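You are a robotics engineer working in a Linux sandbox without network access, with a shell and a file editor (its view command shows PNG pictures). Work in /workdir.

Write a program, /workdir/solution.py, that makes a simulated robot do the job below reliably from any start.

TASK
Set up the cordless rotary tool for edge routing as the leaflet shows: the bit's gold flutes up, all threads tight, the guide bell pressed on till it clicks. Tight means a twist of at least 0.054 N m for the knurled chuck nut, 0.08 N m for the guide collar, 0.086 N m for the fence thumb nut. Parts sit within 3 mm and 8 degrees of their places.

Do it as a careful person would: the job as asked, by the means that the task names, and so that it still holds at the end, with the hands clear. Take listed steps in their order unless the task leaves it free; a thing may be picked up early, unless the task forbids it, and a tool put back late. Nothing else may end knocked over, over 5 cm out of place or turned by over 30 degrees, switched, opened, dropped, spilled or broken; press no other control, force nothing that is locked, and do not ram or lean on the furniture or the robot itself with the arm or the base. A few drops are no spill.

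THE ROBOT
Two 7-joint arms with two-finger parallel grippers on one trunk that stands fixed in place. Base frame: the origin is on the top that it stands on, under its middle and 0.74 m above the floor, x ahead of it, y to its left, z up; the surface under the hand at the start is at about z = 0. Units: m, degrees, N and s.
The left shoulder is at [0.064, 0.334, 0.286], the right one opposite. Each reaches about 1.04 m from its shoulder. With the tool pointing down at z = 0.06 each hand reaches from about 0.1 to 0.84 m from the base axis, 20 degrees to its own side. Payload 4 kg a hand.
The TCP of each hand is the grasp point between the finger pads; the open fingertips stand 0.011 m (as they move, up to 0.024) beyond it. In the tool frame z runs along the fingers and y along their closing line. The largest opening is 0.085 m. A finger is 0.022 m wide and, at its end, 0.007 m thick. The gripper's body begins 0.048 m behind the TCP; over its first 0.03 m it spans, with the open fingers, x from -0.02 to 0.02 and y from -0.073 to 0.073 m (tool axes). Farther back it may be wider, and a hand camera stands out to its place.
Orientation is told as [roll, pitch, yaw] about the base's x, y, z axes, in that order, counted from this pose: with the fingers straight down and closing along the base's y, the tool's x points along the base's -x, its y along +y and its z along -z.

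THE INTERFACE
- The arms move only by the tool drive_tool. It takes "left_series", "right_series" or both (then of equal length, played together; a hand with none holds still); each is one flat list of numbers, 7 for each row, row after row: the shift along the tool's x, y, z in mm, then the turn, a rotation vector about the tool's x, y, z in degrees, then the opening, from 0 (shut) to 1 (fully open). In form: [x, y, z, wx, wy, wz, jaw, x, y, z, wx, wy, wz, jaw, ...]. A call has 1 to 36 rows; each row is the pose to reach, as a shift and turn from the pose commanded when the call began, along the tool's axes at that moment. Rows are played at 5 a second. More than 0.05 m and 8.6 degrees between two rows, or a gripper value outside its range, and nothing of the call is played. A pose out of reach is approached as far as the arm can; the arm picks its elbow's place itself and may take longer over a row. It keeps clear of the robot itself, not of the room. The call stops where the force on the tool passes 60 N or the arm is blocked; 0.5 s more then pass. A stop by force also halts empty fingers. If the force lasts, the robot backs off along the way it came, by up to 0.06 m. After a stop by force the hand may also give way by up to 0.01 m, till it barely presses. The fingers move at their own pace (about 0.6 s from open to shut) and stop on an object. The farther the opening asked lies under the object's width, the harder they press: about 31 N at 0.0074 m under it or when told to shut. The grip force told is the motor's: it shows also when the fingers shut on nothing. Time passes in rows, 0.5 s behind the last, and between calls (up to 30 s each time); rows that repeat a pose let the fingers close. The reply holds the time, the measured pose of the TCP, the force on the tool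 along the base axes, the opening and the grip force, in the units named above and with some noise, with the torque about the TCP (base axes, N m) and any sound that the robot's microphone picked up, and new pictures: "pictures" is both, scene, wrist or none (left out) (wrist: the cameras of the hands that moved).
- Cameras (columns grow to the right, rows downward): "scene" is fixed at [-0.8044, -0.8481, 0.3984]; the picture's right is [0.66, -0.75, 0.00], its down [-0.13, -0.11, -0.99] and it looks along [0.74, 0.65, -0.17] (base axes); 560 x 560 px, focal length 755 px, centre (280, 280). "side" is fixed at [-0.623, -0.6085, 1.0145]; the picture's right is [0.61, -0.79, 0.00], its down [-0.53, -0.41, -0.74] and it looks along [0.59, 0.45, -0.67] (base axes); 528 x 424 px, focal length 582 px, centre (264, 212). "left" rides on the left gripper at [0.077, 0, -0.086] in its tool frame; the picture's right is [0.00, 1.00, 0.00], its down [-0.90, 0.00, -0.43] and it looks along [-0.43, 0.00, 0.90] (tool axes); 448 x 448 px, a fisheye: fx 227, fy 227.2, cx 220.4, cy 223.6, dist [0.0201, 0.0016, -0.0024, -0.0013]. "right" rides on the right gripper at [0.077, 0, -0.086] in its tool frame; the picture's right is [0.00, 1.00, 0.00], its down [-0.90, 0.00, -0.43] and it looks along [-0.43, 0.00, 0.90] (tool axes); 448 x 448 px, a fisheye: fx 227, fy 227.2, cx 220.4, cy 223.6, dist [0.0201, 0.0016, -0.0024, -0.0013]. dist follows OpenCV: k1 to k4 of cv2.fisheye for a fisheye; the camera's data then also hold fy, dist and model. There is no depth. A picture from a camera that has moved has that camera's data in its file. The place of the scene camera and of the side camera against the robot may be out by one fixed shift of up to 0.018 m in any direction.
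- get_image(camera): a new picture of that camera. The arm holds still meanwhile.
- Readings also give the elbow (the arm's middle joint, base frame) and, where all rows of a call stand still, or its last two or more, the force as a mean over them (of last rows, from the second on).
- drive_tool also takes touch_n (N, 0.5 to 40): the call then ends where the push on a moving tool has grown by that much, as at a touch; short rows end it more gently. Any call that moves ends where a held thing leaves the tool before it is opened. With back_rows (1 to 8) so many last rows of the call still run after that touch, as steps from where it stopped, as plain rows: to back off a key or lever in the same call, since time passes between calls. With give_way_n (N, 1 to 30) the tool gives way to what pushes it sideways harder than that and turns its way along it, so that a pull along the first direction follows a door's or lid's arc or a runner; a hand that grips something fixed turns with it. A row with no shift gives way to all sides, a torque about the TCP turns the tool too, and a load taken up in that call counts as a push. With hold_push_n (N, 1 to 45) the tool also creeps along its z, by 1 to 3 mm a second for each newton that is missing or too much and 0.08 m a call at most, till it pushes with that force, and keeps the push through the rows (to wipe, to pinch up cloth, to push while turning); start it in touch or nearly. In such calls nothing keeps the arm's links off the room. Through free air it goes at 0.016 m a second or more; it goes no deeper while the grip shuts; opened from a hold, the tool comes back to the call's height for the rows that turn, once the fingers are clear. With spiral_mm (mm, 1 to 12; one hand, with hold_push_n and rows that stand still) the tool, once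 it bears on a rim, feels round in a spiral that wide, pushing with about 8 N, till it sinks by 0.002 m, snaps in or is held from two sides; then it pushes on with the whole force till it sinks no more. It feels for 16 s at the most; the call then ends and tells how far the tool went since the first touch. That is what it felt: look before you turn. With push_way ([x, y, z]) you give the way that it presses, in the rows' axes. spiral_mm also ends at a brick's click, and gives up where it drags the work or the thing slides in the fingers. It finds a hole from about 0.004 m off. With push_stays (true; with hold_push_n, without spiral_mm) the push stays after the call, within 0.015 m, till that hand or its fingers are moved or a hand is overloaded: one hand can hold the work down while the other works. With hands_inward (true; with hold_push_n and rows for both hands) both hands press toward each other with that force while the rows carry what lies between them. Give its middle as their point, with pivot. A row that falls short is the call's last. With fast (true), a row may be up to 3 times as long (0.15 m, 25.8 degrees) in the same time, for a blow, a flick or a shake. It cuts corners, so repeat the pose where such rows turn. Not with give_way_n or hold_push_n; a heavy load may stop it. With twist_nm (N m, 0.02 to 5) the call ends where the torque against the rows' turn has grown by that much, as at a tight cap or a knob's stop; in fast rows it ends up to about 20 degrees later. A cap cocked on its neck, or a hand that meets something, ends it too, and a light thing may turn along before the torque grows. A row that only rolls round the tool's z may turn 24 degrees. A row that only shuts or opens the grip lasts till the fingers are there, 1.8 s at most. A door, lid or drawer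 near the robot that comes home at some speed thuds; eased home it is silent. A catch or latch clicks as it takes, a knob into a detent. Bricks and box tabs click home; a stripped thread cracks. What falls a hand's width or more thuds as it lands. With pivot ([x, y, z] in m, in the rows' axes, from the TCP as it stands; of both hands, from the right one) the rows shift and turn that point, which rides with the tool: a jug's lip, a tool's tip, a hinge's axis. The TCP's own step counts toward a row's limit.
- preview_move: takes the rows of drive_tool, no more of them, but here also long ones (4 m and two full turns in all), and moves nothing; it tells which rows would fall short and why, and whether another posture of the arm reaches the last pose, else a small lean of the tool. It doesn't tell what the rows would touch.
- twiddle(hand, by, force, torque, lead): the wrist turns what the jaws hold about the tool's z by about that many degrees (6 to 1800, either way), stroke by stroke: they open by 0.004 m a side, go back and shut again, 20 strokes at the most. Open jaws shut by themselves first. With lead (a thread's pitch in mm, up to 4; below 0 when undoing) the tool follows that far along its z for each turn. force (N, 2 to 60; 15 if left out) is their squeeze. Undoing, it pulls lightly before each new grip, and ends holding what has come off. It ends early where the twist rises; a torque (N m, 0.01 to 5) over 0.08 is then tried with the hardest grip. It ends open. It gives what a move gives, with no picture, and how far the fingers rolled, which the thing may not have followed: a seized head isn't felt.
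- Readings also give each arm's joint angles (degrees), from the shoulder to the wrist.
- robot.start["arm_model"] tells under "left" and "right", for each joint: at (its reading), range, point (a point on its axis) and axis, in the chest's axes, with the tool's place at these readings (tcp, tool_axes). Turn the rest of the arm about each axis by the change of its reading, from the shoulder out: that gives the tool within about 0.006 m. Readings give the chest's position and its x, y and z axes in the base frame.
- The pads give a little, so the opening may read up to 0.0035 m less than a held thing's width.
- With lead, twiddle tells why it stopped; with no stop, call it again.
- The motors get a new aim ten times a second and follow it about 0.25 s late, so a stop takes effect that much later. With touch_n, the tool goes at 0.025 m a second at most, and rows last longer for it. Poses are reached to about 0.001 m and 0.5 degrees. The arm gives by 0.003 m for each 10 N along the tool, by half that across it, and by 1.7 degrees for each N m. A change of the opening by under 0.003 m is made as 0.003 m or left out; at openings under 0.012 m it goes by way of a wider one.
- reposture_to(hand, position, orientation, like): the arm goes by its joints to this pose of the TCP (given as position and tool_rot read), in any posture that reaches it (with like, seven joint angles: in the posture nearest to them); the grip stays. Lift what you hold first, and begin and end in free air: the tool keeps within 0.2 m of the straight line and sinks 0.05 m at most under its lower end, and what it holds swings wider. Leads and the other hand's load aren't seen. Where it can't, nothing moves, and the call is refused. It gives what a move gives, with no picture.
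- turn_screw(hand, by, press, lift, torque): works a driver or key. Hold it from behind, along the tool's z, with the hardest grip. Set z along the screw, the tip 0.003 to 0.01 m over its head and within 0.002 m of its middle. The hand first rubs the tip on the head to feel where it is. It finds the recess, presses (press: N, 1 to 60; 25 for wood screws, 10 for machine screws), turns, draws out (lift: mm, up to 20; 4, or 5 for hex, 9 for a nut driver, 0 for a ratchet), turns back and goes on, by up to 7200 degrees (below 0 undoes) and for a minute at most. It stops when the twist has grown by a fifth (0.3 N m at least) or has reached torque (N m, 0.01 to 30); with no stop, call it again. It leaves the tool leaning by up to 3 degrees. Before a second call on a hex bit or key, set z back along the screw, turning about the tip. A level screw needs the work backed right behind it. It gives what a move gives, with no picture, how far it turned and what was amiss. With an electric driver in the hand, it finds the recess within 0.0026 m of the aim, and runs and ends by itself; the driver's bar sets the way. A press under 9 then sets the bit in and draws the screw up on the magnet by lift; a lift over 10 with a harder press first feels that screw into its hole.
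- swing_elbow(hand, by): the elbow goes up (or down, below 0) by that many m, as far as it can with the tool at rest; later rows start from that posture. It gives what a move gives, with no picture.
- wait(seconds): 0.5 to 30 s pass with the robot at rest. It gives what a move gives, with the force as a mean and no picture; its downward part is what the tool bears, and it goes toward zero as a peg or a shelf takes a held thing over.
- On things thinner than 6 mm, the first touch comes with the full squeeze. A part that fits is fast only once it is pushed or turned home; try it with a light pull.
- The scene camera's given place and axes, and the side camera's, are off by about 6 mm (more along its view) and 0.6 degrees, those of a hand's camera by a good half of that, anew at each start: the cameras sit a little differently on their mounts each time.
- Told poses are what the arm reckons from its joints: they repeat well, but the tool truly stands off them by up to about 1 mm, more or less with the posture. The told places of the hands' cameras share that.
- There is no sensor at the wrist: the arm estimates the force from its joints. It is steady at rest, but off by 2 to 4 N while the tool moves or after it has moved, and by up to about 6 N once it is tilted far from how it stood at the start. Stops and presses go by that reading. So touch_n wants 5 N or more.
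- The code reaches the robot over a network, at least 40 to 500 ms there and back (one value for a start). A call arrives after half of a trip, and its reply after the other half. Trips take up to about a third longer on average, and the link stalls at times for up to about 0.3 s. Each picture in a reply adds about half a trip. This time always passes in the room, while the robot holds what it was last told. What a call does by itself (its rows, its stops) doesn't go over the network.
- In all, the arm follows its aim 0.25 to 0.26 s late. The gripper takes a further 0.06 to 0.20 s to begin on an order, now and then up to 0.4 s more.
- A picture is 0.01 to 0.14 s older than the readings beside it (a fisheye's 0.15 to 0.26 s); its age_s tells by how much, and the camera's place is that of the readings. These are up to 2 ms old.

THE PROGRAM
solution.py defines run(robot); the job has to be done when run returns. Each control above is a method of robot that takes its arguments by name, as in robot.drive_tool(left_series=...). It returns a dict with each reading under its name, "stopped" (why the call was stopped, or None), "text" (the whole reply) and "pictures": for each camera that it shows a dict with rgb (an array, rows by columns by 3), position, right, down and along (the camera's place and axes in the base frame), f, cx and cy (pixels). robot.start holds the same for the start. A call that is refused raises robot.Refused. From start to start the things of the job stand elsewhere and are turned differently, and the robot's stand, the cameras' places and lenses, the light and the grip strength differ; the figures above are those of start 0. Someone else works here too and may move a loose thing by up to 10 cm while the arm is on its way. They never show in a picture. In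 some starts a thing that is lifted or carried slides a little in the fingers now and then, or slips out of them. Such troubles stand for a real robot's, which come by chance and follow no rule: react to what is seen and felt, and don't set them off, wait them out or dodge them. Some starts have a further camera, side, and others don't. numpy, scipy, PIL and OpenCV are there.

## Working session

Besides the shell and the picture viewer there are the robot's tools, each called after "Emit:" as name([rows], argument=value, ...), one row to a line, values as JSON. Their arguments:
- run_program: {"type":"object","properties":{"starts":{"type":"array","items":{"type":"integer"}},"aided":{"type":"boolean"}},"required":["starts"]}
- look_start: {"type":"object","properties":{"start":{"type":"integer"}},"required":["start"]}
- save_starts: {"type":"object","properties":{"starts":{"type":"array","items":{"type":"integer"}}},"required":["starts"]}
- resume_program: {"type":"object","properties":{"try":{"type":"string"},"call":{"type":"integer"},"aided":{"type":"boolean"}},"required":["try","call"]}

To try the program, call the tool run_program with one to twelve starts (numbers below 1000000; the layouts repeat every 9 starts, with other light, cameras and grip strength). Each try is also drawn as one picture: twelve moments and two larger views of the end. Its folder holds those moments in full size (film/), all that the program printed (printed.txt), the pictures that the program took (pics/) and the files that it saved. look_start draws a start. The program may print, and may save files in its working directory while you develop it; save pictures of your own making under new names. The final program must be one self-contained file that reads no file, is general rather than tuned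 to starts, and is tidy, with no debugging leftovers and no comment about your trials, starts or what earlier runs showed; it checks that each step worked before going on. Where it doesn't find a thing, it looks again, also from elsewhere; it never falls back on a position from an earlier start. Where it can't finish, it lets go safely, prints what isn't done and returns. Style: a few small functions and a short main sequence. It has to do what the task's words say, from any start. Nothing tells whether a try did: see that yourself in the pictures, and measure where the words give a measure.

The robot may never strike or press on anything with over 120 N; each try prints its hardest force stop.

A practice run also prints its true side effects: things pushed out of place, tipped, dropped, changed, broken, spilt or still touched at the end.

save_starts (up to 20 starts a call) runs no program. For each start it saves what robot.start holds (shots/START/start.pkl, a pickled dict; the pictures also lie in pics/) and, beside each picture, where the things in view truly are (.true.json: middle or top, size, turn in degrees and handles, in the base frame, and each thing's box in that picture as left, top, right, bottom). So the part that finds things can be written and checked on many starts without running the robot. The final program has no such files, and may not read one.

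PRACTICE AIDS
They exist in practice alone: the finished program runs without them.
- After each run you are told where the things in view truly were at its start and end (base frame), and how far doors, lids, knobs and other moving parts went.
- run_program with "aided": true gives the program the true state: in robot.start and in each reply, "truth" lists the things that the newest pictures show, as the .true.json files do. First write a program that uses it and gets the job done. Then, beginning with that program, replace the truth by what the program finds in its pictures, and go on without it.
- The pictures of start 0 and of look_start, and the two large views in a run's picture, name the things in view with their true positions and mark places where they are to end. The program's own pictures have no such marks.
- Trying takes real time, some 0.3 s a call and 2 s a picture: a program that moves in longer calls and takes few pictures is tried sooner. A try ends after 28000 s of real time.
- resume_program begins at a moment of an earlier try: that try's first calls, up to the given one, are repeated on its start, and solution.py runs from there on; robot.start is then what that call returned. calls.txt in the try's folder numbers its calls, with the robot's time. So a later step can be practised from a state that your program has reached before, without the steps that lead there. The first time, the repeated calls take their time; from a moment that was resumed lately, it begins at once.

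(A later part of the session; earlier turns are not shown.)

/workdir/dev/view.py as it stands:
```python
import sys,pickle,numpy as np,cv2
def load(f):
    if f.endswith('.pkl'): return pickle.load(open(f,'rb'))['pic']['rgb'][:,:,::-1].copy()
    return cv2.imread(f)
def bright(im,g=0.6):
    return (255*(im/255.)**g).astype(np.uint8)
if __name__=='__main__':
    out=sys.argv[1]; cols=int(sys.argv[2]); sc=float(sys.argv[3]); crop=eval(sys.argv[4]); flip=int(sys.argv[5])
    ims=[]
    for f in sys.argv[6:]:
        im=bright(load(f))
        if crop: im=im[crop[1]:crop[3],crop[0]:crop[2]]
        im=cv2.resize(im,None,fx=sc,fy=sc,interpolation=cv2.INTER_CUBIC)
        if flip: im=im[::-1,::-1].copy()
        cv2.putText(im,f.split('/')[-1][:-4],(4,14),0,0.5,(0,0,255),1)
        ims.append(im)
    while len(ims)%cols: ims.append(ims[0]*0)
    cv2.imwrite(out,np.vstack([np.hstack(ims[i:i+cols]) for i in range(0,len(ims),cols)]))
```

```bash
cd /workdir; R=runs/003_start17; python3 dev/view.py dev/a.png 3 1.2 "(0,0,448,330)" 0 $R/leaf?.pkl;  python3 dev/view.py dev/b.png 3 1.7 "(74,30,374,330)" 1 $R/rack?.pkl $R/tool?.pkl $R/bell?.pkl $R/fence0.pkl; head -22 $R/printed.txt | cut -c1-190
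```

```text
right go [ 0.35 -0.35  0.4 ] -> [ 0.3495 -0.3505  0.3999] [0.1, 0.1, 0.1] f [-1.   0.2  0.3] w 0.0853 q [94.2, -26.1, 64.1, 94.0, 23.4, 97.5, 150.7] None
left go [0.3  0.16 0.42] -> [0.2998 0.1604 0.4203] [0.0, 0.0, 0.0] f [-0.3 -3.   1. ] w 0.0853 q [20.3, -2.4, -13.8, 88.0, -0.6, 94.3, 145.9] None
left go [0.2  0.16 0.36] -> [0.2    0.1591 0.3594] [0.2, -0.3, 90.1] f [ 1.3 -0.3 -0.2] w 0.0853 q [13.6, -13.7, -26.5, 106.8, -6.0, 85.9, 51.0] None
left go [0.2  0.16 0.36] -> [0.2003 0.1602 0.3601] [0.2, 0.1, 178.3] f [ 1.6 -2.5 -1.4] w 0.0853 q [-9.8, -18.3, -39.6, 106.7, -11.7, 87.5, -26.1] None
left go [0.2632 0.2637 0.1674] -> [0.2414 0.2272 0.2356] [0.4, 29.2, 175.3] f [-0.8 -4.6 -0.3] w 0.0853 q [-13.5, -39.6, -31.2, 145.0, -21.0, 42.3, 0.4] None
left go [0.2559 0.1941 0.1674] -> [0.242  0.2259 0.2359] [0.4, 29.3, 175.3] f [-1.5 -3.9 -0.2] w 0.0853 q [-15.2, -40.2, -31.8, 144.8, -22.4, 42.7, 2.2] None
left go [0.247  0.1096 0.1674] -> [0.2424 0.2214 0.2346] [0.5, 29.8, 175.4] f [-1.2 -4.1  0.1] w 0.0853 q [-14.2, -39.9, -33.1, 145.0, -22.1, 41.5, -0.1] None
left go [0.236  0.0052 0.1674] -> [0.2367 0.0055 0.166 ] [-0.4, 45.1, 174.1] f [-0.3 -4.2 -0.2] w 0.0853 q [-32.9, -63.9, -86.8, 129.1, -48.5, 33.6, -26.0] None
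left go [0.1977 0.0092 0.0916] -> [0.2056 0.0092 0.1088] [0.0, 45.0, 173.7] f [ 0.5 -5.5  0.6] w 0.0853 q [-42.6, -45.6, -126.0, 131.9, 33.2, 17.9, -119.6] None
left go [0.2086 0.1136 0.0916] -> [0.2075 0.0855 0.0966] [-0.1, 45.0, 174.2] f [ 0.2 -6.2  0.1] w 0.0853 q [-35.3, -50.6, -117.9, 145.2, 24.3, 4.7, -113.2] None
left go [0.2175 0.1981 0.0916] -> [0.2074 0.0864 0.0967] [-0.7, 45.1, 173.7] f [-1.3 -5.7  0.8] w 0.0853 q [-35.4, -50.6, -118.1, 145.1, 24.4, 5.1, -113.1] None
left go [0.2248 0.2678 0.0916] -> [0.2069 0.0877 0.0963] [-0.7, 45.1, 173.7] f [-0.4 -5.7 -0.2] w 0.0853 q [-35.2, -50.6, -118.1, 145.2, 24.3, 5.1, -113.2] None
left go [0.1747 0.263  0.0719] -> [0.2064 0.0889 0.0965] [-0.7, 45.1, 174.2] f [-1.3 -4.5 -0.4] w 0.0853 q [-34.7, -51.1, -117.4, 145.0, 15.5, 5.5, -104.8] None
left go [0.2 0.2 0.3] -> [0.2008 0.1994 0.3003] [-0.1, -0.2, 177.9] f [ 0.9 -3.7 -0.9] w 0.0853 q [-17.9, -21.6, -38.3, 119.4, -13.4, 78.4, -13.5] None
left go [0.2 0.2 0.3] -> [0.1998 0.1993 0.3002] [-0.2, 0.0, 90.0] f [-0.1 -2.2  0.3] w 0.0853 q [9.4, -16.9, -22.9, 120.0, -6.6, 75.6, 60.2] None
left go [0.2 0.2 0.3] -> [0.1998 0.2008 0.2999] [0.2, 0.1, -0.1] f [ 0.6 -1.2 -1.8] w 0.0853 q [32.3, -15.4, -7.1, 120.4, -1.9, 75.1, 141.3] None
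left go [0.155 0.13  0.09 ] -> [0.1548 0.1295 0.0902] [-0.1, 0.0, 0.1] f [ 0.8 -2.6 -1.1] w 0.0853 q [48.9, 16.1, -18.5, 143.4, 13.5, 21.8, 100.6] None
left go [0.155 0.08  0.05 ] -> [0.1543 0.0873 0.0498] [1.2, 0.1, 0.1] f [3.4 8.  6.7] w 0.0856 q [59.9, 27.1, -11.7, 138.5, 19.3, 17.0, 91.0] None
left go [0.155 0.08  0.1  ] -> [0.1563 0.073  0.0996] [-1.3, -0.2, -0.3] f [-0.3 -1.9 -1.1] w 0.0853 q [52.3, 18.5, -20.4, 135.0, 13.6, 26.9, 96.6] None
left go [0.15  0.156 0.1  ] -> [0.1504 0.1554 0.1019] [0.2, 0.2, 0.3] f [ 1.6 -1.3 -1.6] w 0.0853 q [4.1, 40.6, -86.8, 145.0, 57.6, 49.9, 44.4] None
left go [0.15 0.15 0.04] -> [0.1503 0.1551 0.1019] [0.3, 0.3, 0.2] f [ 1.6 -1.2 -1.3] w 0.0853 q [4.2, 40.6, -86.7, 144.9, 57.5, 50.0, 44.4] None
left go [0.15 0.15 0.25] -> [0.1491 0.1508 0.2503] [-0.1, 0.0, 0.0] f [-0.1 -2.3 -1.3] w 0.0853 q [-17.4, 38.1, -121.7, 126.2, 32.5, 78.2, 61.9] None
```

View /workdir/dev/a.png

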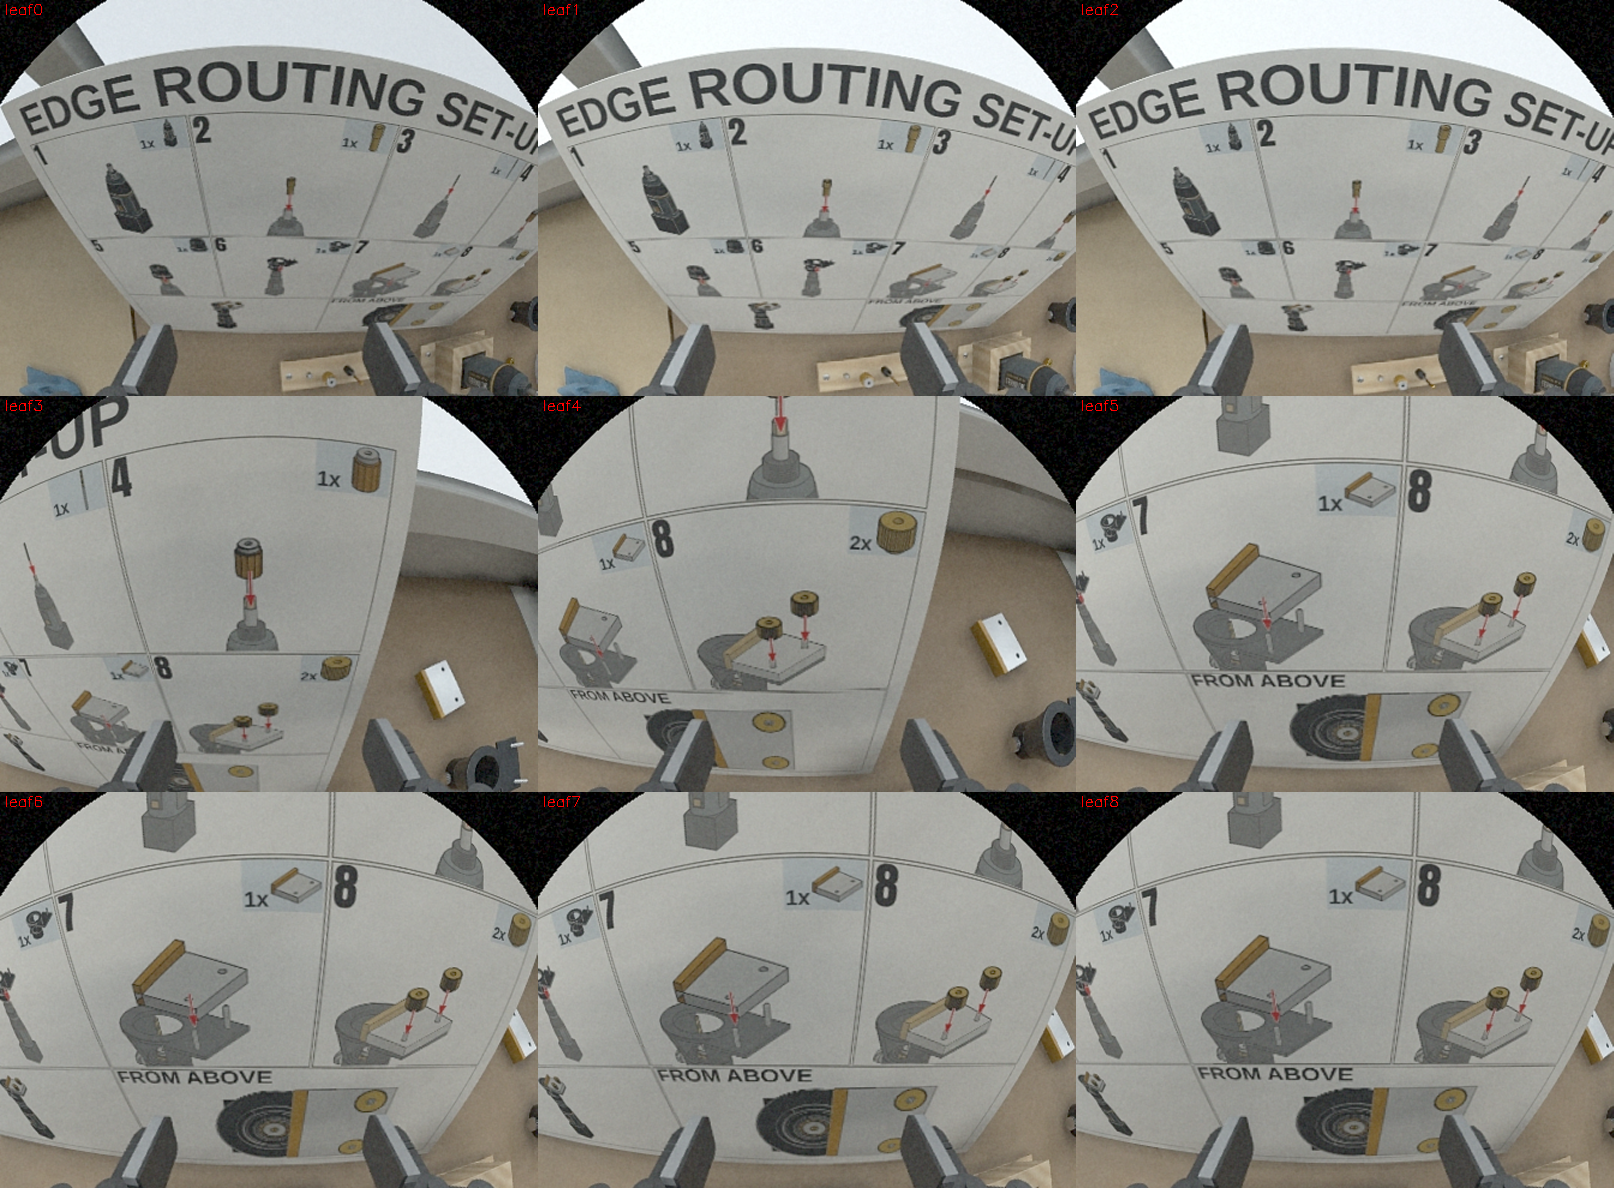

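View /workdir/dev/b.png

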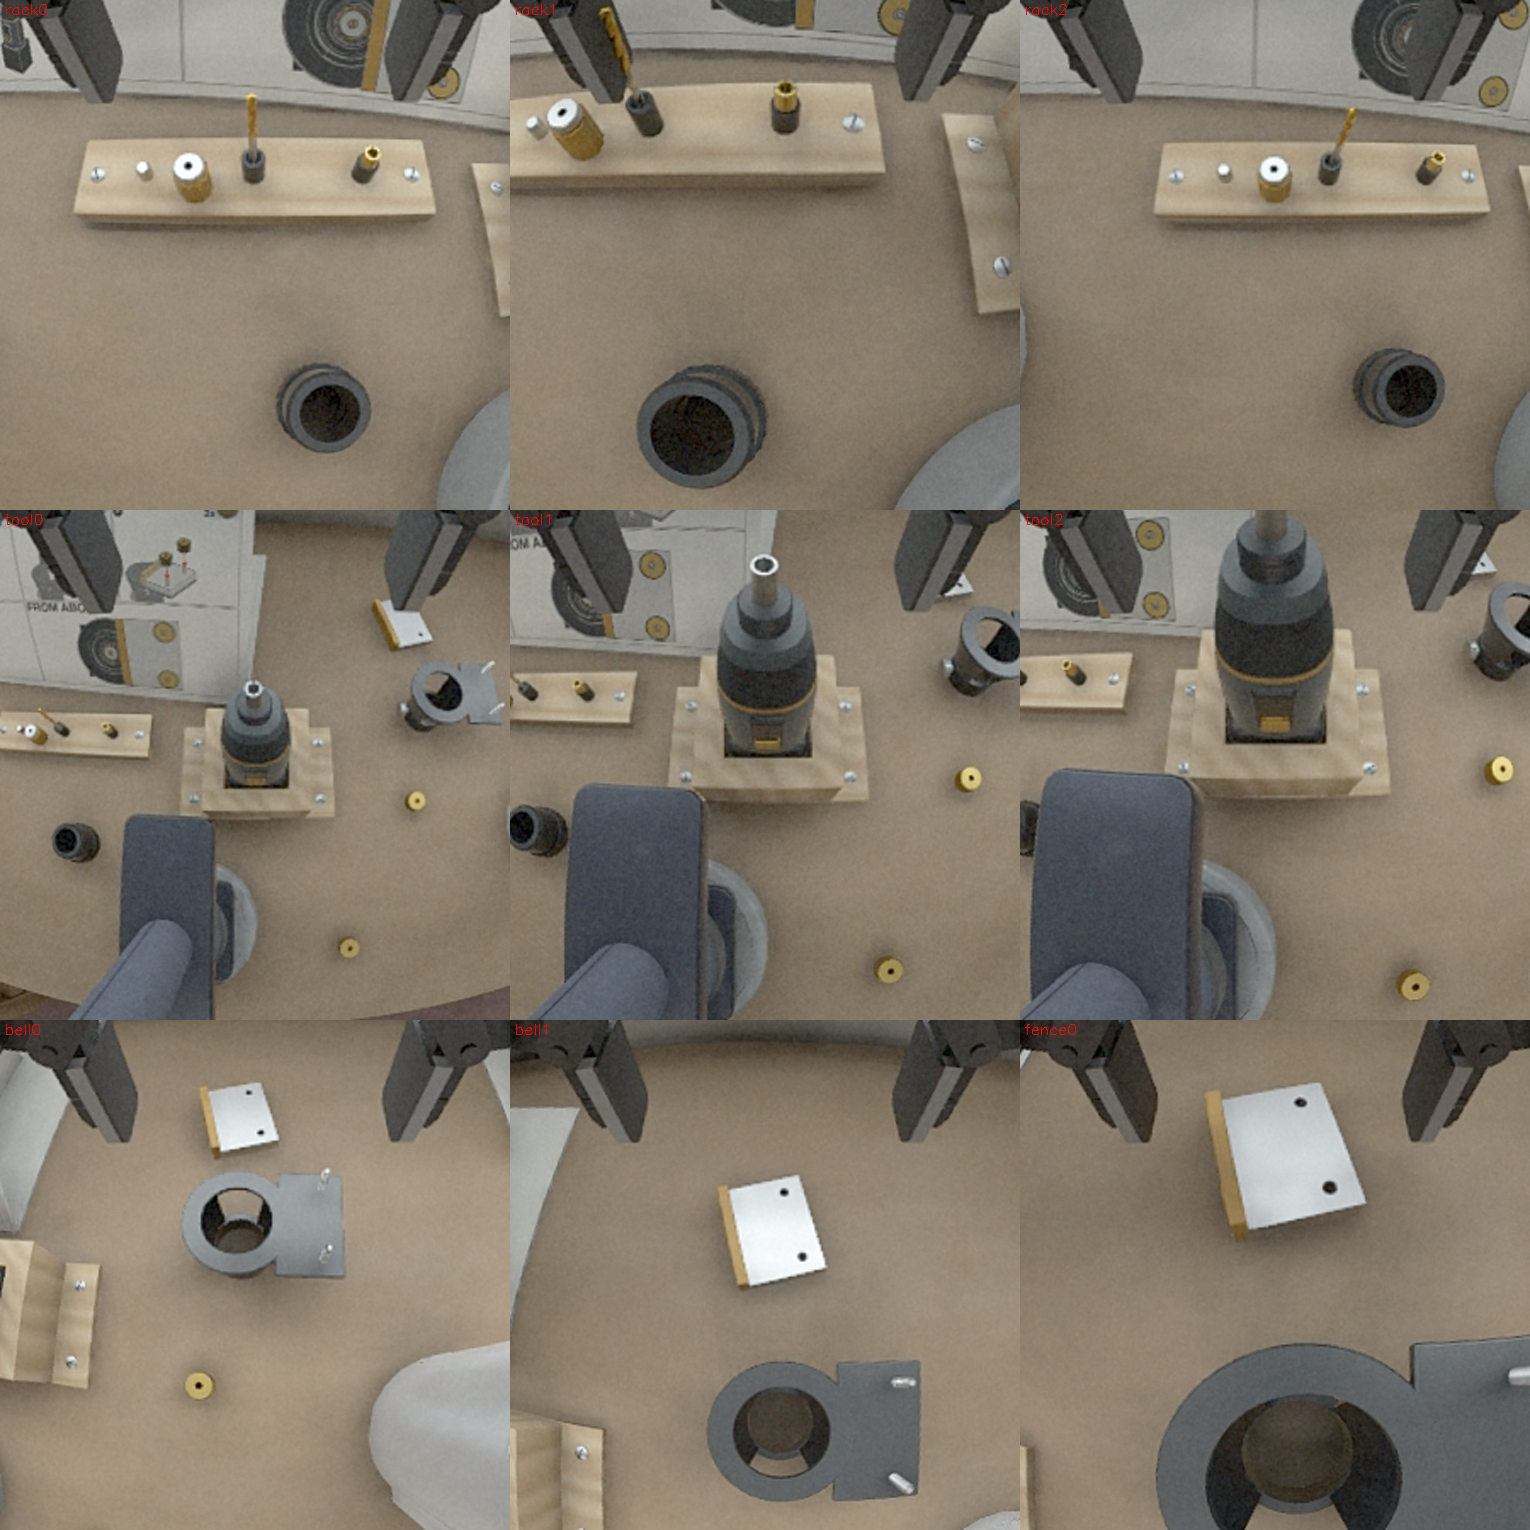

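```bash
cd /workdir; cat > dev/base.py <<'E'
import numpy as np, cv2, pickle
from scipy.spatial.transform import Rotation as Rot
R0=np.diag([-1.,1.,-1.])
np.set_printoptions(precision=2,suppress=True,linewidth=200)
def rot(roll=0,pitch=0,yaw=0):
    return Rot.from_euler('xyz',[roll,pitch,yaw],degrees=True).as_matrix()@R0
class Arm:
    def __init__(s,robot,side):
        s.robot=robot; s.side=side; s.take(robot.start); s.jaw=min(1,s.width/0.085); s.cp=s.p.copy(); s.cR=s.R.copy()
    def take(s,r):
        s.r=r
        s.p=np.array(r[s.side+'_position']); s.rpy=r[s.side+'_tool_rot']; s.R=rot(*s.rpy)
        s.f=np.array(r[s.side+'_contact_force']); s.width=r[s.side+'_grip_width']; s.q=r[s.side+'_joint angles']
        return r
    def go(s,p=None,R=None,jaw=None,step=0.03,turn=8.0,hold=0,**k):
        p=s.cp if p is None else np.array(p,float); R=s.cR if R is None else R
        if jaw is not None: s.jaw=jaw
        d=s.cR.T@(p-s.cp); w=Rot.from_matrix(s.cR.T@R).as_rotvec(degrees=True)
        n=int(max(1,np.ceil(np.linalg.norm(d)/step),np.ceil(np.linalg.norm(w)/turn)))
        out=[]
        for i in list(range(1,n+1))+[n]*hold: out+=list(d*1000*i/n)+list(w*i/n)+[s.jaw]
        r=s.take(s.robot.drive_tool(**{s.side+'_series':[float(x) for x in out]},**k))
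        s.cp,s.cR=p,R
        s.say('go')
        if r['stopped']: s.cp,s.cR=s.p.copy(),s.R.copy()
        return r
    def say(s,w):
        r=s.r
        print(s.side[0],w,s.cp*1000,'err',(s.p-s.cp)*1000,Rot.from_matrix(s.R@s.cR.T).as_rotvec(degrees=True),'f',s.f,'w',s.width,'q',s.q,r['stopped'] or '')
    def snap(s,name):
        r=s.take(s.robot.get_image(camera=s.side))
        pic=r['pictures'][s.side]
        pickle.dump(dict(pic=pic,p=s.p,R=s.R,q=s.q,width=s.width,truth=r.get('truth')),open(f'{name}.pkl','wb'))
        return pic
E
cat dev/base.py > solution.py; cat >> solution.py <<'E'
def run(robot):
    L=Arm(robot,'left'); A=Arm(robot,'right')
    L.go([0.33,0.33,0.45])
    A.go([0.125,-0.05,0.4],rot())
    A.go([0.125,-0.05,0.2])
    for i in range(3):
        A.take(robot.wait(seconds=0.5)); A.say('wait')
    for i in range(4): A.go(A.cp+[0.0003,0,0])
    for i in range(4): A.go(A.cp+[0,0.0003,0])
    for i in range(3): A.go(A.cp+[-0.0003,-0.0003,0])
    for i in range(5): A.go(A.cp+[0,0,-0.002])
    for i,y in enumerate([0,-45,-90,-45,0]):
        A.go(R=rot(0,0,y),turn=20); A.take(robot.wait(seconds=0.5)); A.say('wait'); A.snap(f't{i}')
    print(A.r['text'])
    r=robot.preview_move(right_series=[0,150,0,0,0,0,1, 0,150,100,0,0,0,1,110,140,170,0,0,0,1])
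    print(r['text'],[k for k in r])
    r=robot.preview_move(right_series=[0,-150,0,0,0,0,1, 0,-150,100,0,0,0,1,0,-150,170,0,0,0,1])
    print(r['text'],[k for k in r])
E
```

```text
(no output)
```

Emit:
run_program(starts=[17])

```text
start 17: the program crashed; ended at 26 s after 25 calls; force stops 0; side effects: none; picture: runs/004_start17/film.png
truly, at the start (base frame, m): collet middle [0.155, 0.08, 0.023], turned -90.0 degrees; fluted trimming bit middle [0.155, 0.13, 0.041], turned -90.0 degrees; edge fence middle [0.28, -0.203, 0.009], turned -76.0 degrees; knurled chuck nut middle [0.148, 0.156, 0.023], turned -91.0 degrees; guide collar middle [0.055, 0.103, 0.017], turned -70.0 degrees; guide bell middle [0.178, -0.221, 0.036], turned -92.0 degrees; fence thumb nut middle [0.093, -0.186, 0.007], turned -108.0 degrees; fence thumb nut middle [-0.025, -0.122, 0.007], turned -112.0 degrees; edge guide leaflet middle [0.303, 0.159, 0.133], turned -96.0 degrees; cordless rotary tool middle [0.125, -0.05, 0.087], turned -90.0 degrees
truly, at the end (base frame, m): collet middle [0.155, 0.08, 0.023], turned -90.0 degrees; fluted trimming bit middle [0.155, 0.13, 0.041], turned -90.0 degrees; edge fence middle [0.28, -0.203, 0.009], turned -76.0 degrees; knurled chuck nut middle [0.148, 0.156, 0.023], turned -91.0 degrees; guide collar middle [0.055, 0.103, 0.017], turned -70.0 degrees; guide bell middle [0.178, -0.221, 0.036], turned -92.0 degrees; fence thumb nut middle [0.093, -0.186, 0.007], turned -108.0 degrees; fence thumb nut middle [-0.025, -0.122, 0.007], turned -112.0 degrees; cordless rotary tool middle [0.125, -0.05, 0.087], turned -90.0 degrees; edge guide leaflet middle [0.303, 0.159, 0.133], turned -96.0 degrees
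0, -1.5, 51.8, 105.4] 
r go [126.2 -49.4 200. ] err [-0.3 -0.2  0.2] [0. 0. 0.] f [ 1.8 -0.5  0.6] w 0.0853 q [87.8, 5.4, 12.4, 123.0, -1.5, 51.7, 105.4] 
r go [126.2 -49.1 200. ] err [-0.3 -0.5  0.3] [0. 0. 0.] f [ 1.8 -0.5  0.6] w 0.0853 q [87.8, 5.4, 12.4, 123.0, -1.5, 51.7, 105.4] 
r go [126.2 -48.8 200. ] err [-0.3 -0.8  0.3] [0. 0. 0.] f [ 1.8 -0.6  0.7] w 0.0853 q [87.8, 5.4, 12.4, 123.0, -1.5, 51.7, 105.4] 
r go [125.9 -49.1 200. ] err [ 0.  -0.5  0.3] [0. 0. 0.] f [ 1.8 -0.5  0.6] w 0.0853 q [87.8, 5.4, 12.4, 123.0, -1.5, 51.7, 105.4] 
r go [125.6 -49.4 200. ] err [ 0.3 -0.2  0.3] [0. 0. 0.] f [ 1.8 -0.5  0.7] w 0.0853 q [87.8, 5.4, 12.4, 123.0, -1.5, 51.7, 105.4] 
r go [125.3 -49.7 200. ] err [-0.3 -0.2  0.2] [0.  0.  0.1] f [1.1 0.5 2.9] w 0.0853 q [87.9, 5.3, 12.3, 123.1, -1.5, 51.7, 105.3] 
r go [125.3 -49.7 198. ] err [ 0.  -0.6 -0.2] [0. 0. 0.] f [ 1.2 -1.4  2.5] w 0.0853 q [92.8, 5.6, 17.8, 123.5, -2.2, 51.3, 106.3] 
r go [125.3 -49.7 196. ] err [ 0.1 -0.3 -0.2] [0. 0. 0.] f [ 1.8 -0.1  1.2] w 0.0853 q [92.7, 5.8, 17.7, 123.7, -2.3, 50.8, 106.3] 
r go [125.3 -49.7 194. ] err [ 0.1 -0.3  0.3] [0. 0. 0.] f [-0.5  0.6  1.6] w 0.0853 q [92.6, 6.0, 17.6, 123.9, -2.4, 50.5, 106.4] 
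r go [125.3 -49.7 192. ] err [ 0.3 -0.1  0.3] [0. 0. 0.] f [ 0.4 -0.6  3.2] w 0.0853 q [92.6, 6.2, 17.6, 124.1, -2.5, 50.0, 106.5] 
r go [125.3 -49.7 190. ] err [ 0.2 -0.4  0.1] [0. 0. 0.] f [ 0.9 -1.   1.8] w 0.0853 q [92.5, 6.4, 17.6, 124.3, -2.6, 49.6, 106.7] 
r go [125.3 -49.7 190. ] err [ 0.2 -0.3  0.2] [0. 0. 0.] f [ 0.9 -1.1  1.9] w 0.0853 q [92.5, 6.4, 17.6, 124.3, -2.6, 49.6, 106.7] 
r wait [125.3 -49.7 190. ] err [ 0.2 -0.4  0.2] [0. 0. 0.] f [ 0.9 -1.   1.8] w 0.0853 q [92.5, 6.4, 17.6, 124.3, -2.6, 49.6, 106.7] 
Traceback (most recent call last):
  File "solution.py", line 47, in run
    A.go(R=rot(0,0,y),turn=20); A.take(robot.wait(seconds=0.5)); A.say('wait'); A.snap(f't{i}')
                                                                                ~~~~~~^^^^^^^^^
  File "solution.py", line 31, in snap
    r=s.take(s.robot.get_image(camera=s.side))
  File "solution.py", line 12, in take
    s.p=np.array(r[s.side+'_position']); s.rpy=r[s.side+'_tool_rot']; s.R=rot(*s.rpy)
                 ~^^^^^^^^^^^^^^^^^^^^
KeyError: 'right_position'
```

```bash
cd /workdir; head -c 3200 runs/004*/printed.txt
```

```text
l go [330. 330. 450.] err [0.2 0.1 0.8] [-0.1  0.  -0. ] f [-0.5 -1.7 -1.8] w 0.0853 q [33.8, -7.1, 28.6, 85.9, 3.4, 100.3, 175.4] 
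r go [125. -50. 400.] err [-0.3 -0.1  0.4] [-0.1 -0.   0.1] f [ 0.2 -0.1  0.3] w 0.0853 q [92.6, -4.1, 14.4, 93.3, 1.1, 90.8, 101.9] 
r go [125. -50. 200.] err [-0.5  0.   0.3] [-0.1  0.   0. ] f [ 2.1 -0.2  2.3] w 0.0853 q [88.0, 5.4, 12.3, 123.0, -1.5, 51.8, 105.1] 
r wait [125. -50. 200.] err [-0.5  0.   0.3] [0. 0. 0.] f [1.7 0.1 2. ] w 0.0853 q [88.0, 5.3, 12.3, 123.1, -1.5, 51.7, 105.2] 
r wait [125. -50. 200.] err [-0.5  0.   0.3] [0. 0. 0.] f [1.7 0.  2. ] w 0.0853 q [88.0, 5.3, 12.3, 123.1, -1.5, 51.7, 105.2] 
r wait [125. -50. 200.] err [-0.5  0.   0.3] [0. 0. 0.] f [1.7 0.1 2. ] w 0.0853 q [88.0, 5.3, 12.3, 123.1, -1.5, 51.7, 105.1] 
r go [125.3 -50.  200. ] err [-0.8  0.   0.3] [0. 0. 0.] f [1.6 0.1 2. ] w 0.0853 q [88.0, 5.3, 12.3, 123.1, -1.5, 51.7, 105.1] 
r go [125.6 -50.  200. ] err [-0.1 -0.6  0.2] [0. 0. 0.] f [ 2.4 -0.3  1.5] w 0.0853 q [87.9, 5.3, 12.4, 123.1, -1.5, 51.7, 105.4] 
r go [125.9 -50.  200. ] err [-0.4 -0.5  0.2] [0. 0. 0.] f [ 2.4 -0.2  1.5] w 0.0853 q [87.9, 5.3, 12.4, 123.1, -1.5, 51.7, 105.4] 
r go [126.2 -50.  200. ] err [-0.7 -0.5  0.2] [0. 0. 0.] f [ 2.4 -0.2  1.6] w 0.0853 q [87.9, 5.3, 12.4, 123.1, -1.5, 51.7, 105.4] 
r go [126.2 -49.7 200. ] err [-0.3  0.2  0.3] [0. 0. 0.] f [ 1.8 -0.5  0.7] w 0.0853 q [87.8, 5.4, 12.4, 123.0, -1.5, 51.8, 105.4] 
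r go [126.2 -49.4 200. ] err [-0.3 -0.2  0.2] [0. 0. 0.] f [ 1.8 -0.5  0.6] w 0.0853 q [87.8, 5.4, 12.4, 123.0, -1.5, 51.7, 105.4] 
r go [126.2 -49.1 200. ] err [-0.3 -0.5  0.3] [0. 0. 0.] f [ 1.8 -0.5  0.6] w 0.0853 q [87.8, 5.4, 12.4, 123.0, -1.5, 51.7, 105.4] 
r go [126.2 -48.8 200. ] err [-0.3 -0.8  0.3] [0. 0. 0.] f [ 1.8 -0.6  0.7] w 0.0853 q [87.8, 5.4, 12.4, 123.0, -1.5, 51.7, 105.4] 
r go [125.9 -49.1 200. ] err [ 0.  -0.5  0.3] [0. 0. 0.] f [ 1.8 -0.5  0.6] w 0.0853 q [87.8, 5.4, 12.4, 123.0, -1.5, 51.7, 105.4] 
r go [125.6 -49.4 200. ] err [ 0.3 -0.2  0.3] [0. 0. 0.] f [ 1.8 -0.5  0.7] w 0.0853 q [87.8, 5.4, 12.4, 123.0, -1.5, 51.7, 105.4] 
r go [125.3 -49.7 200. ] err [-0.3 -0.2  0.2] [0.  0.  0.1] f [1.1 0.5 2.9] w 0.0853 q [87.9, 5.3, 12.3, 123.1, -1.5, 51.7, 105.3] 
r go [125.3 -49.7 198. ] err [ 0.  -0.6 -0.2] [0. 0. 0.] f [ 1.2 -1.4  2.5] w 0.0853 q [92.8, 5.6, 17.8, 123.5, -2.2, 51.3, 106.3] 
r go [125.3 -49.7 196. ] err [ 0.1 -0.3 -0.2] [0. 0. 0.] f [ 1.8 -0.1  1.2] w 0.0853 q [92.7, 5.8, 17.7, 123.7, -2.3, 50.8, 106.3] 
r go [125.3 -49.7 194. ] err [ 0.1 -0.3  0.3] [0. 0. 0.] f [-0.5  0.6  1.6] w 0.0853 q [92.6, 6.0, 17.6, 123.9, -2.4, 50.5, 106.4] 
r go [125.3 -49.7 192. ] err [ 0.3 -0.1  0.3] [0. 0. 0.] f [ 0.4 -0.6  3.2] w 0.0853 q [92.6, 6.2, 17.6, 124.1, -2.5, 50.0, 106.5] 
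r go [125.3 -49.7 190. ] err [ 0.2 -0.4  0.1] [0. 0. 0.] f [ 0.9 -1.   1.8] w 0.0853 q [92.5, 6.4, 17.6, 124.3, -2.6, 49.6, 106.7] 
r go [125.3 -49.7 190. ] err [ 0.2 -0.3  0.2] [0. 0. 0.] f [ 0.9 -1.1  1.9] w 0.0853 q [92.5, 6.4, 17.6, 124.3, -2.6, 49.6, 106.7] 
r wait [125.3 -49.7 190. ] err [ 0.2 -0.4  0.2] [0. 0. 0.] f [ 0.9 -1.   1.8] w 0.0853 q [92.5, 6.4, 17.6, 124.3, -2.6, 49.6, 106.7] 
Traceback (most recent call last):
```

```bash
cd /workdir; sed -i 's/r=s.take(s.robot.get_image(camera=s.side))/r=s.robot.get_image(camera=s.side)/' dev/base.py
python3 - <<'E'
s=open('/workdir/dev/base.py').read()
s=s.replace("        s.say('go')\n","        if r['stopped'] or np.linalg.norm(s.p-s.cp)>0.002 or LOUD: s.say('go')\n").replace("class Arm:","LOUD=False\nclass Arm:")
s=s.replace("if r['stopped']: s.cp,s.cR=s.p.copy(),s.R.copy()","if r['stopped'] or np.linalg.norm(s.p-s.cp)>0.003: s.cp,s.cR=s.p.copy(),s.R.copy(); print([l for l in r['text'].split('\\n') if not l.startswith(('left','right','chest','t:'))])")
open('/workdir/dev/base.py','w').write(s)
E
cat dev/base.py > solution.py; cat >> solution.py <<'E'
def run(robot):
    L=Arm(robot,'left'); A=Arm(robot,'right')
    T={}
    for t in robot.start['truth']: T.setdefault(t['name'].split()[-1] if 'thumb' not in t['name'] else 'thumb',[]).append(np.array(t['centre']))
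    L.go([0.33,0.1,0.42],rot()); L.go([0.33,0.45,0.42],rot(0,0,40)); L.go([0.15,0.7,0.40],rot(0,0,80)); L.say('park')
    def views(a,name,c,z,yaws):
        a.go([c[0],c[1],max(z,a.cp[2])],rot(0,0,yaws[0])); a.go([c[0],c[1],z])
        for i,y in enumerate(yaws):
            a.go(R=rot(0,0,y),turn=20); a.take(robot.wait(seconds=0.5)); a.snap(f'{name}{i}')
        a.say(name)
    A.go([0.25,-0.2,0.4],rot())
    A.go([0.16,0.1,0.3]); A.take(robot.wait(seconds=0.5)); A.snap('surveyA')
    views(A,'tool',T['tool'][0],0.19,[-50,0,50])
    A.go([0.15,0.1,0.21])
    views(A,'collet',T['collet'][0],0.09,[50,0,-50])
    views(A,'bit',T['bit'][0],0.09,[-50,0,50])
    views(A,'nut',T['nut'][0],0.09,[50,0,-50])
    A.go(A.cp+[0,0,0.05])
    views(A,'collar',T['collar'][0],0.11,[-130,-90,-50])
    A.go(A.cp+[0,0,0.15]); A.go([0.25,-0.2,0.4],rot()); A.go([0.3,-0.5,0.42],rot(0,0,-40)); A.go([0.15,-0.7,0.40],rot(0,0,-80)); A.say('park')
    L.go([0.33,0.45,0.42],rot(0,0,40)); L.go([0.3,0.1,0.4],rot()); L.go([0.2,-0.18,0.3]); L.take(robot.wait(seconds=0.5)); L.snap('surveyL')
    views(L,'bell',T['bell'][0],0.1,[-30,0,30])
    views(L,'fence',T['fence'][0],0.1,[30,0,-30])
    for i,c in enumerate(T['thumb']):
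        L.go([L.cp[0],L.cp[1],0.2]); L.go([0.16,-0.17,0.2],rot(0,0,110))
        views(L,f'thumb{i}',c,0.1,[140,180,220])
        L.go([c[0],c[1],0.04],jaw=0.3); L.say('low')
E
```

```text
(no output)
```

Emit:
run_program(starts=[7], aided=true)

```text
start 7: the program ran to its end; ended at 145 s after 123 calls; force stops 0; side effects: none; picture: runs/005_start7/film.png
truly, at the start (base frame, m): collet middle [0.155, 0.08, 0.023], turned -90.0 degrees; fluted trimming bit middle [0.155, 0.13, 0.041], turned -90.0 degrees; edge fence middle [0.29, -0.298, 0.009], turned -112.0 degrees; knurled chuck nut middle [0.164, 0.167, 0.023], turned -89.0 degrees; guide collar middle [0.091, 0.151, 0.017], turned -86.0 degrees; guide bell middle [0.173, -0.202, 0.036], turned -92.0 degrees; fence thumb nut middle [0.058, -0.183, 0.007], turned -91.0 degrees; fence thumb nut middle [0.024, -0.252, 0.007], turned -70.0 degrees; edge guide leaflet middle [0.313, 0.086, 0.133], turned -82.0 degrees; cordless rotary tool middle [0.125, -0.05, 0.087], turned -90.0 degrees; sander leaflet middle [0.339, -0.65, 0.133], turned -90.0 degrees; scrap tray middle [0.115, -0.52, 0.015], turned -90.0 degrees
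truly, at the end (base frame, m): collet middle [0.155, 0.08, 0.023], turned -90.0 degrees; fluted trimming bit middle [0.155, 0.13, 0.041], turned -90.0 degrees; edge fence middle [0.29, -0.298, 0.009], turned -112.0 degrees; knurled chuck nut middle [0.164, 0.167, 0.023], turned -89.0 degrees; guide collar middle [0.091, 0.151, 0.017], turned -86.0 degrees; guide bell middle [0.173, -0.202, 0.036], turned -92.0 degrees; fence thumb nut middle [0.058, -0.183, 0.007], turned -91.0 degrees; fence thumb nut middle [0.024, -0.252, 0.007], turned -70.0 degrees; cordless rotary tool middle [0.125, -0.05, 0.087], turned -90.0 degrees; worn sanding sleeve middle [0.125, -0.74, 0.117], turned -90.0 degrees; sander leaflet middle [0.339, -0.65, 0.133], turned -90.0 degrees; scrap tray middle [0.115, -0.52, 0.015], turned -90.0 degrees; edge guide leaflet middle [0.313, 0.086, 0.133], turned -82.0 degrees
136.5] 
[]
r go [ 91. 151. 110.] err [-107.9 -186.3  141.8] [-0.1  -0.01  0.  ] f [-1.8 -0.5  0.8] w 0.0851 q [-12.9, -39.9, -73.6, 112.5, -38.5, 83.0, -135.6] 
[]
r collar [-16.9 -35.3 251.8] err [-0.2 -0.2  0. ] [  0.3   -0.01 149.8 ] f [-2.1 -0.6 -0.1] w 0.0851 q [-11.8, -37.2, -75.6, 112.5, -36.6, 80.5, -133.6] 
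r go [ 250. -200.  400.] err [-274.4  178.7    2.2] [  0.05   0.25 102.3 ] f [ 0.  -1.4  0.3] w 0.0851 q [-11.0, -30.5, -70.1, 86.8, -29.4, 103.0, -140.9] 
[]
r go [ 300. -500.  420.] err [ 1.9  1.3 -0.1] [ 0.18 -0.41  0.4 ] f [-1.   3.1 -0.7] w 0.0851 q [-116.8, -5.4, -71.8, 87.0, -5.6, 94.6, -175.0] 
r go [ 150. -700.  400.] err [60.8 79.9  7. ] [ 0.19 -0.26 15.9 ] f [-0.3  1.5 -0.6] w 0.0851 q [-175.7, -16.6, -87.5, 84.9, -16.9, 95.8, -157.5] 
[]
r park [ 210.8 -620.1  407. ] err [0. 0. 0.] [0. 0. 0.] f [-0.3  1.5 -0.6] w 0.0851 q [-175.7, -16.6, -87.5, 84.9, -16.9, 95.8, -157.5] 
l bell [ 173. -202.  100.] err [ 0.  -0.4 -0.4] [0.04 0.14 0.1 ] f [-1.1 -0.2  1.2] w 0.0851 q [98.7, 47.3, 37.7, 83.3, -31.3, 60.2, 95.7] 
l fence [ 290. -298.  100.] err [-0.2 -0.1 -0.1] [ 0.09 -0.05  0.  ] f [-1.5 -1.3 -1.1] w 0.0851 q [68.0, 60.7, -5.5, 44.9, 5.0, 74.6, 137.9] 
l go [  58. -183.  200.] err [50.9  6.8 -0.1] [ -0.14   0.01 -15.  ] f [ 0.1 -0.1 -0.4] w 0.0851 q [101.4, 33.5, 28.2, 83.8, -16.5, 66.7, -15.7] 
[]
l go [  58. -183.  100.] err [ 51.1   6.7 100.2] [0. 0. 0.] f [ 0.2  0.  -0.4] w 0.0851 q [101.3, 33.5, 28.2, 83.8, -16.6, 66.7, -15.6] 
[]
l thumb0 [ 109.1 -176.3  200.2] err [ 0.1  0.2 -0.5] [-0.01 -0.14  0.1 ] f [-0.3 -1.  -0.1] w 0.0851 q [116.8, 41.4, 58.4, 84.3, -35.7, 74.3, -95.1] 
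l low [  58. -183.   40.] err [ 0.3 -0.3 -1. ] [ 0.21 -0.09  0.1 ] f [-1.6 -0.3 -0.1] w 0.0256 q [106.1, 47.7, 26.6, 92.4, -26.9, 46.6, -108.3] 
l go [  24. -252.  200.] err [105.2  63.2   0.1] [  0.2  -0.1 -23.4] f [ 0.1 -0.1 -0.8] w 0.0256 q [86.4, 34.0, 6.9, 79.5, -4.1, 66.9, -15.7] 
[]
l go [  24. -252.  100.] err [105.4  63.4 100.3] [-0.04  0.09  0.  ] f [ 0.2  0.  -0.8] w 0.0256 q [86.3, 34.0, 6.9, 79.6, -4.1, 66.8, -15.6] 
[]
l thumb1 [ 129.4 -188.6  200.3] err [ 0.   0.5 -0.4] [-0.28  0.03 -0.2 ] f [-0.5 -0.9  0.8] w 0.0256 q [103.1, 36.6, 36.2, 80.9, -22.2, 69.3, -104.3] 
l go [  24. -252.   40.] err [ 80.3  48.6 121. ] [-0.22 -0.05  0.3 ] f [ 0.   0.4 -0.4] w 0.0256 q [71.3, 40.3, -24.7, 79.7, 17.6, 63.5, -138.9] 
[]
l low [ 104.3 -203.4  161. ] err [0. 0. 0.] [0. 0. 0.] f [ 0.   0.4 -0.4] w 0.0256 q [71.3, 40.3, -24.7, 79.7, 17.6, 63.5, -138.9]
```

```bash
cd /workdir; head -34 runs/005*/printed.txt | grep -v '^\[\]' | cut -c1-200
```

```text
l park [150. 700. 400.] err [-0.9 -0.1 -0.4] [-0.02 -0.1   0.2 ] f [-0.1 -1.2 -1. ] w 0.0851 q [46.4, -20.5, 100.9, 81.1, 20.1, 94.5, 156.6] 
r go [160. 100. 300.] err [  58.5 -196.2   65.1] [-0.2  0.1  0. ] f [-0.4 -0.8  0.1] w 0.0851 q [-62.0, -42.9, -55.0, 98.4, -35.3, 106.2, -175.5] 
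r go [125.  -50.  365.1] err [ 93.6 -46.7   0.3] [ 0.04  0.09 50.  ] f [-0.6 -0.9  0.1] w 0.0851 q [-61.9, -42.8, -54.9, 98.5, -35.4, 106.2, -175.4] 
r go [125. -50. 190.] err [ 93.6 -46.7 175.4] [0. 0. 0.] f [-0.5 -0.8 -0.1] w 0.0851 q [-61.9, -42.8, -54.9, 98.5, -35.4, 106.2, -175.4] 
r tool [218.6 -96.7 365.4] err [-0.2  0.  -0.1] [ 0.15  0.17 50.  ] f [-1.8  0.4 -0.2] w 0.0851 q [-36.5, -16.8, -68.3, 98.3, -15.8, 88.2, -110.5] 
r go [150. 100. 210.] err [-126.8 -123.2   -0.8] [ 0.05  0.2  50.  ] f [ 0.4  1.1 -0.3] w 0.0851 q [-23.5, -39.9, -81.1, 117.0, -41.1, 75.1, -122.2] 
r go [155.   80.  209.2] err [-131.3 -103.3    0.3] [ 0.15  0.17 49.9 ] f [ 0.3  1.2 -0.3] w 0.0851 q [-23.5, -39.8, -81.1, 117.0, -41.1, 75.1, -122.2] 
r go [155.  80.  90.] err [-131.3 -103.3  119.4] [0. 0. 0.] f [ 0.5  1.2 -0.3] w 0.0851 q [-23.5, -39.8, -81.1, 117.0, -41.1, 75.1, -122.2] 
r collet [ 23.7 -23.3 209.4] err [0. 0. 0.] [  0.3   -0.01 149.9 ] f [ 0.4  1.3 -0.3] w 0.0851 q [-23.5, -39.8, -81.1, 117.0, -41.1, 75.1, -122.2] 
r go [155.  130.  209.4] err [-161.2 -163.8    0.2] [  0.25   0.11 149.9 ] f [-0.9  1.5 -0.7] w 0.0851 q [-17.2, -41.5, -78.6, 117.9, -42.0, 76.6, -125.9] 
r go [155. 130.  90.] err [-159.9 -161.6  118.5] [-0.   0.   0.1] f [-0.3  0.9 -0.3] w 0.0851 q [-17.9, -41.5, -79.1, 117.7, -42.2, 76.4, -125.6] 
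r bit [ -4.9 -31.6 208.5] err [ 0.  -0.1 -0.5] [ 0.05  0.2  53.5 ] f [-1.   1.3  0. ] w 0.0851 q [-17.5, -39.1, -81.3, 117.7, -40.6, 74.1, -124.6] 
r go [164.  167.  208.5] err [-168.3 -197.7   -0.3] [ 0.05  0.2  53.5 ] f [-1.5  0.9 -1.9] w 0.0851 q [-17.7, -39.1, -81.4, 117.6, -40.6, 74.1, -124.5] 
r go [164. 167.  90.] err [-167.5 -196.8  118. ] [0. 0. 0.] f [-2.4 -1.3 -1.1] w 0.0851 q [-18.0, -39.1, -81.5, 117.5, -40.6, 74.1, -124.4] 
r nut [ -3.5 -29.8 208. ] err [ 0.  -0.1  0. ] [  0.25   0.12 153.5 ] f [-2.4 -1.3 -1.1] w 0.0851 q [-18.0, -39.1, -81.5, 117.5, -40.6, 74.1, -124.4] 
r go [ 91. 151. 258.] err [-112.4 -193.5   -0.1] [  -0.2    0.2 -135.2] f [ 0.3  2.4 -1.1] w 0.0851 q [-10.5, -39.8, -71.6, 112.6, -37.8, 83.9, -136.5] 
r go [ 91. 151. 110.] err [-107.9 -186.3  141.8] [-0.1  -0.01  0.  ] f [-1.8 -0.5  0.8] w 0.0851 q [-12.9, -39.9, -73.6, 112.5, -38.5, 83.0, -135.6] 
r collar [-16.9 -35.3 251.8] err [-0.2 -0.2  0. ] [  0.3   -0.01 149.8 ] f [-2.1 -0.6 -0.1] w 0.0851 q [-11.8, -37.2, -75.6, 112.5, -36.6, 80.5, -133.6] 
r go [ 250. -200.  400.] err [-274.4  178.7    2.2] [  0.05   0.25 102.3 ] f [ 0.  -1.4  0.3] w 0.0851 q [-11.0, -30.5, -70.1, 86.8, -29.4, 103.0, -140.9] 
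r go [ 300. -500.  420.] err [ 1.9  1.3 -0.1] [ 0.18 -0.41  0.4 ] f [-1.   3.1 -0.7] w 0.0851 q [-116.8, -5.4, -71.8, 87.0, -5.6, 94.6, -175.0] 
r go [ 150. -700.  400.] err [60.8 79.9  7. ] [ 0.19 -0.26 15.9 ] f [-0.3  1.5 -0.6] w 0.0851 q [-175.7, -16.6, -87.5, 84.9, -16.9, 95.8, -157.5] 
```

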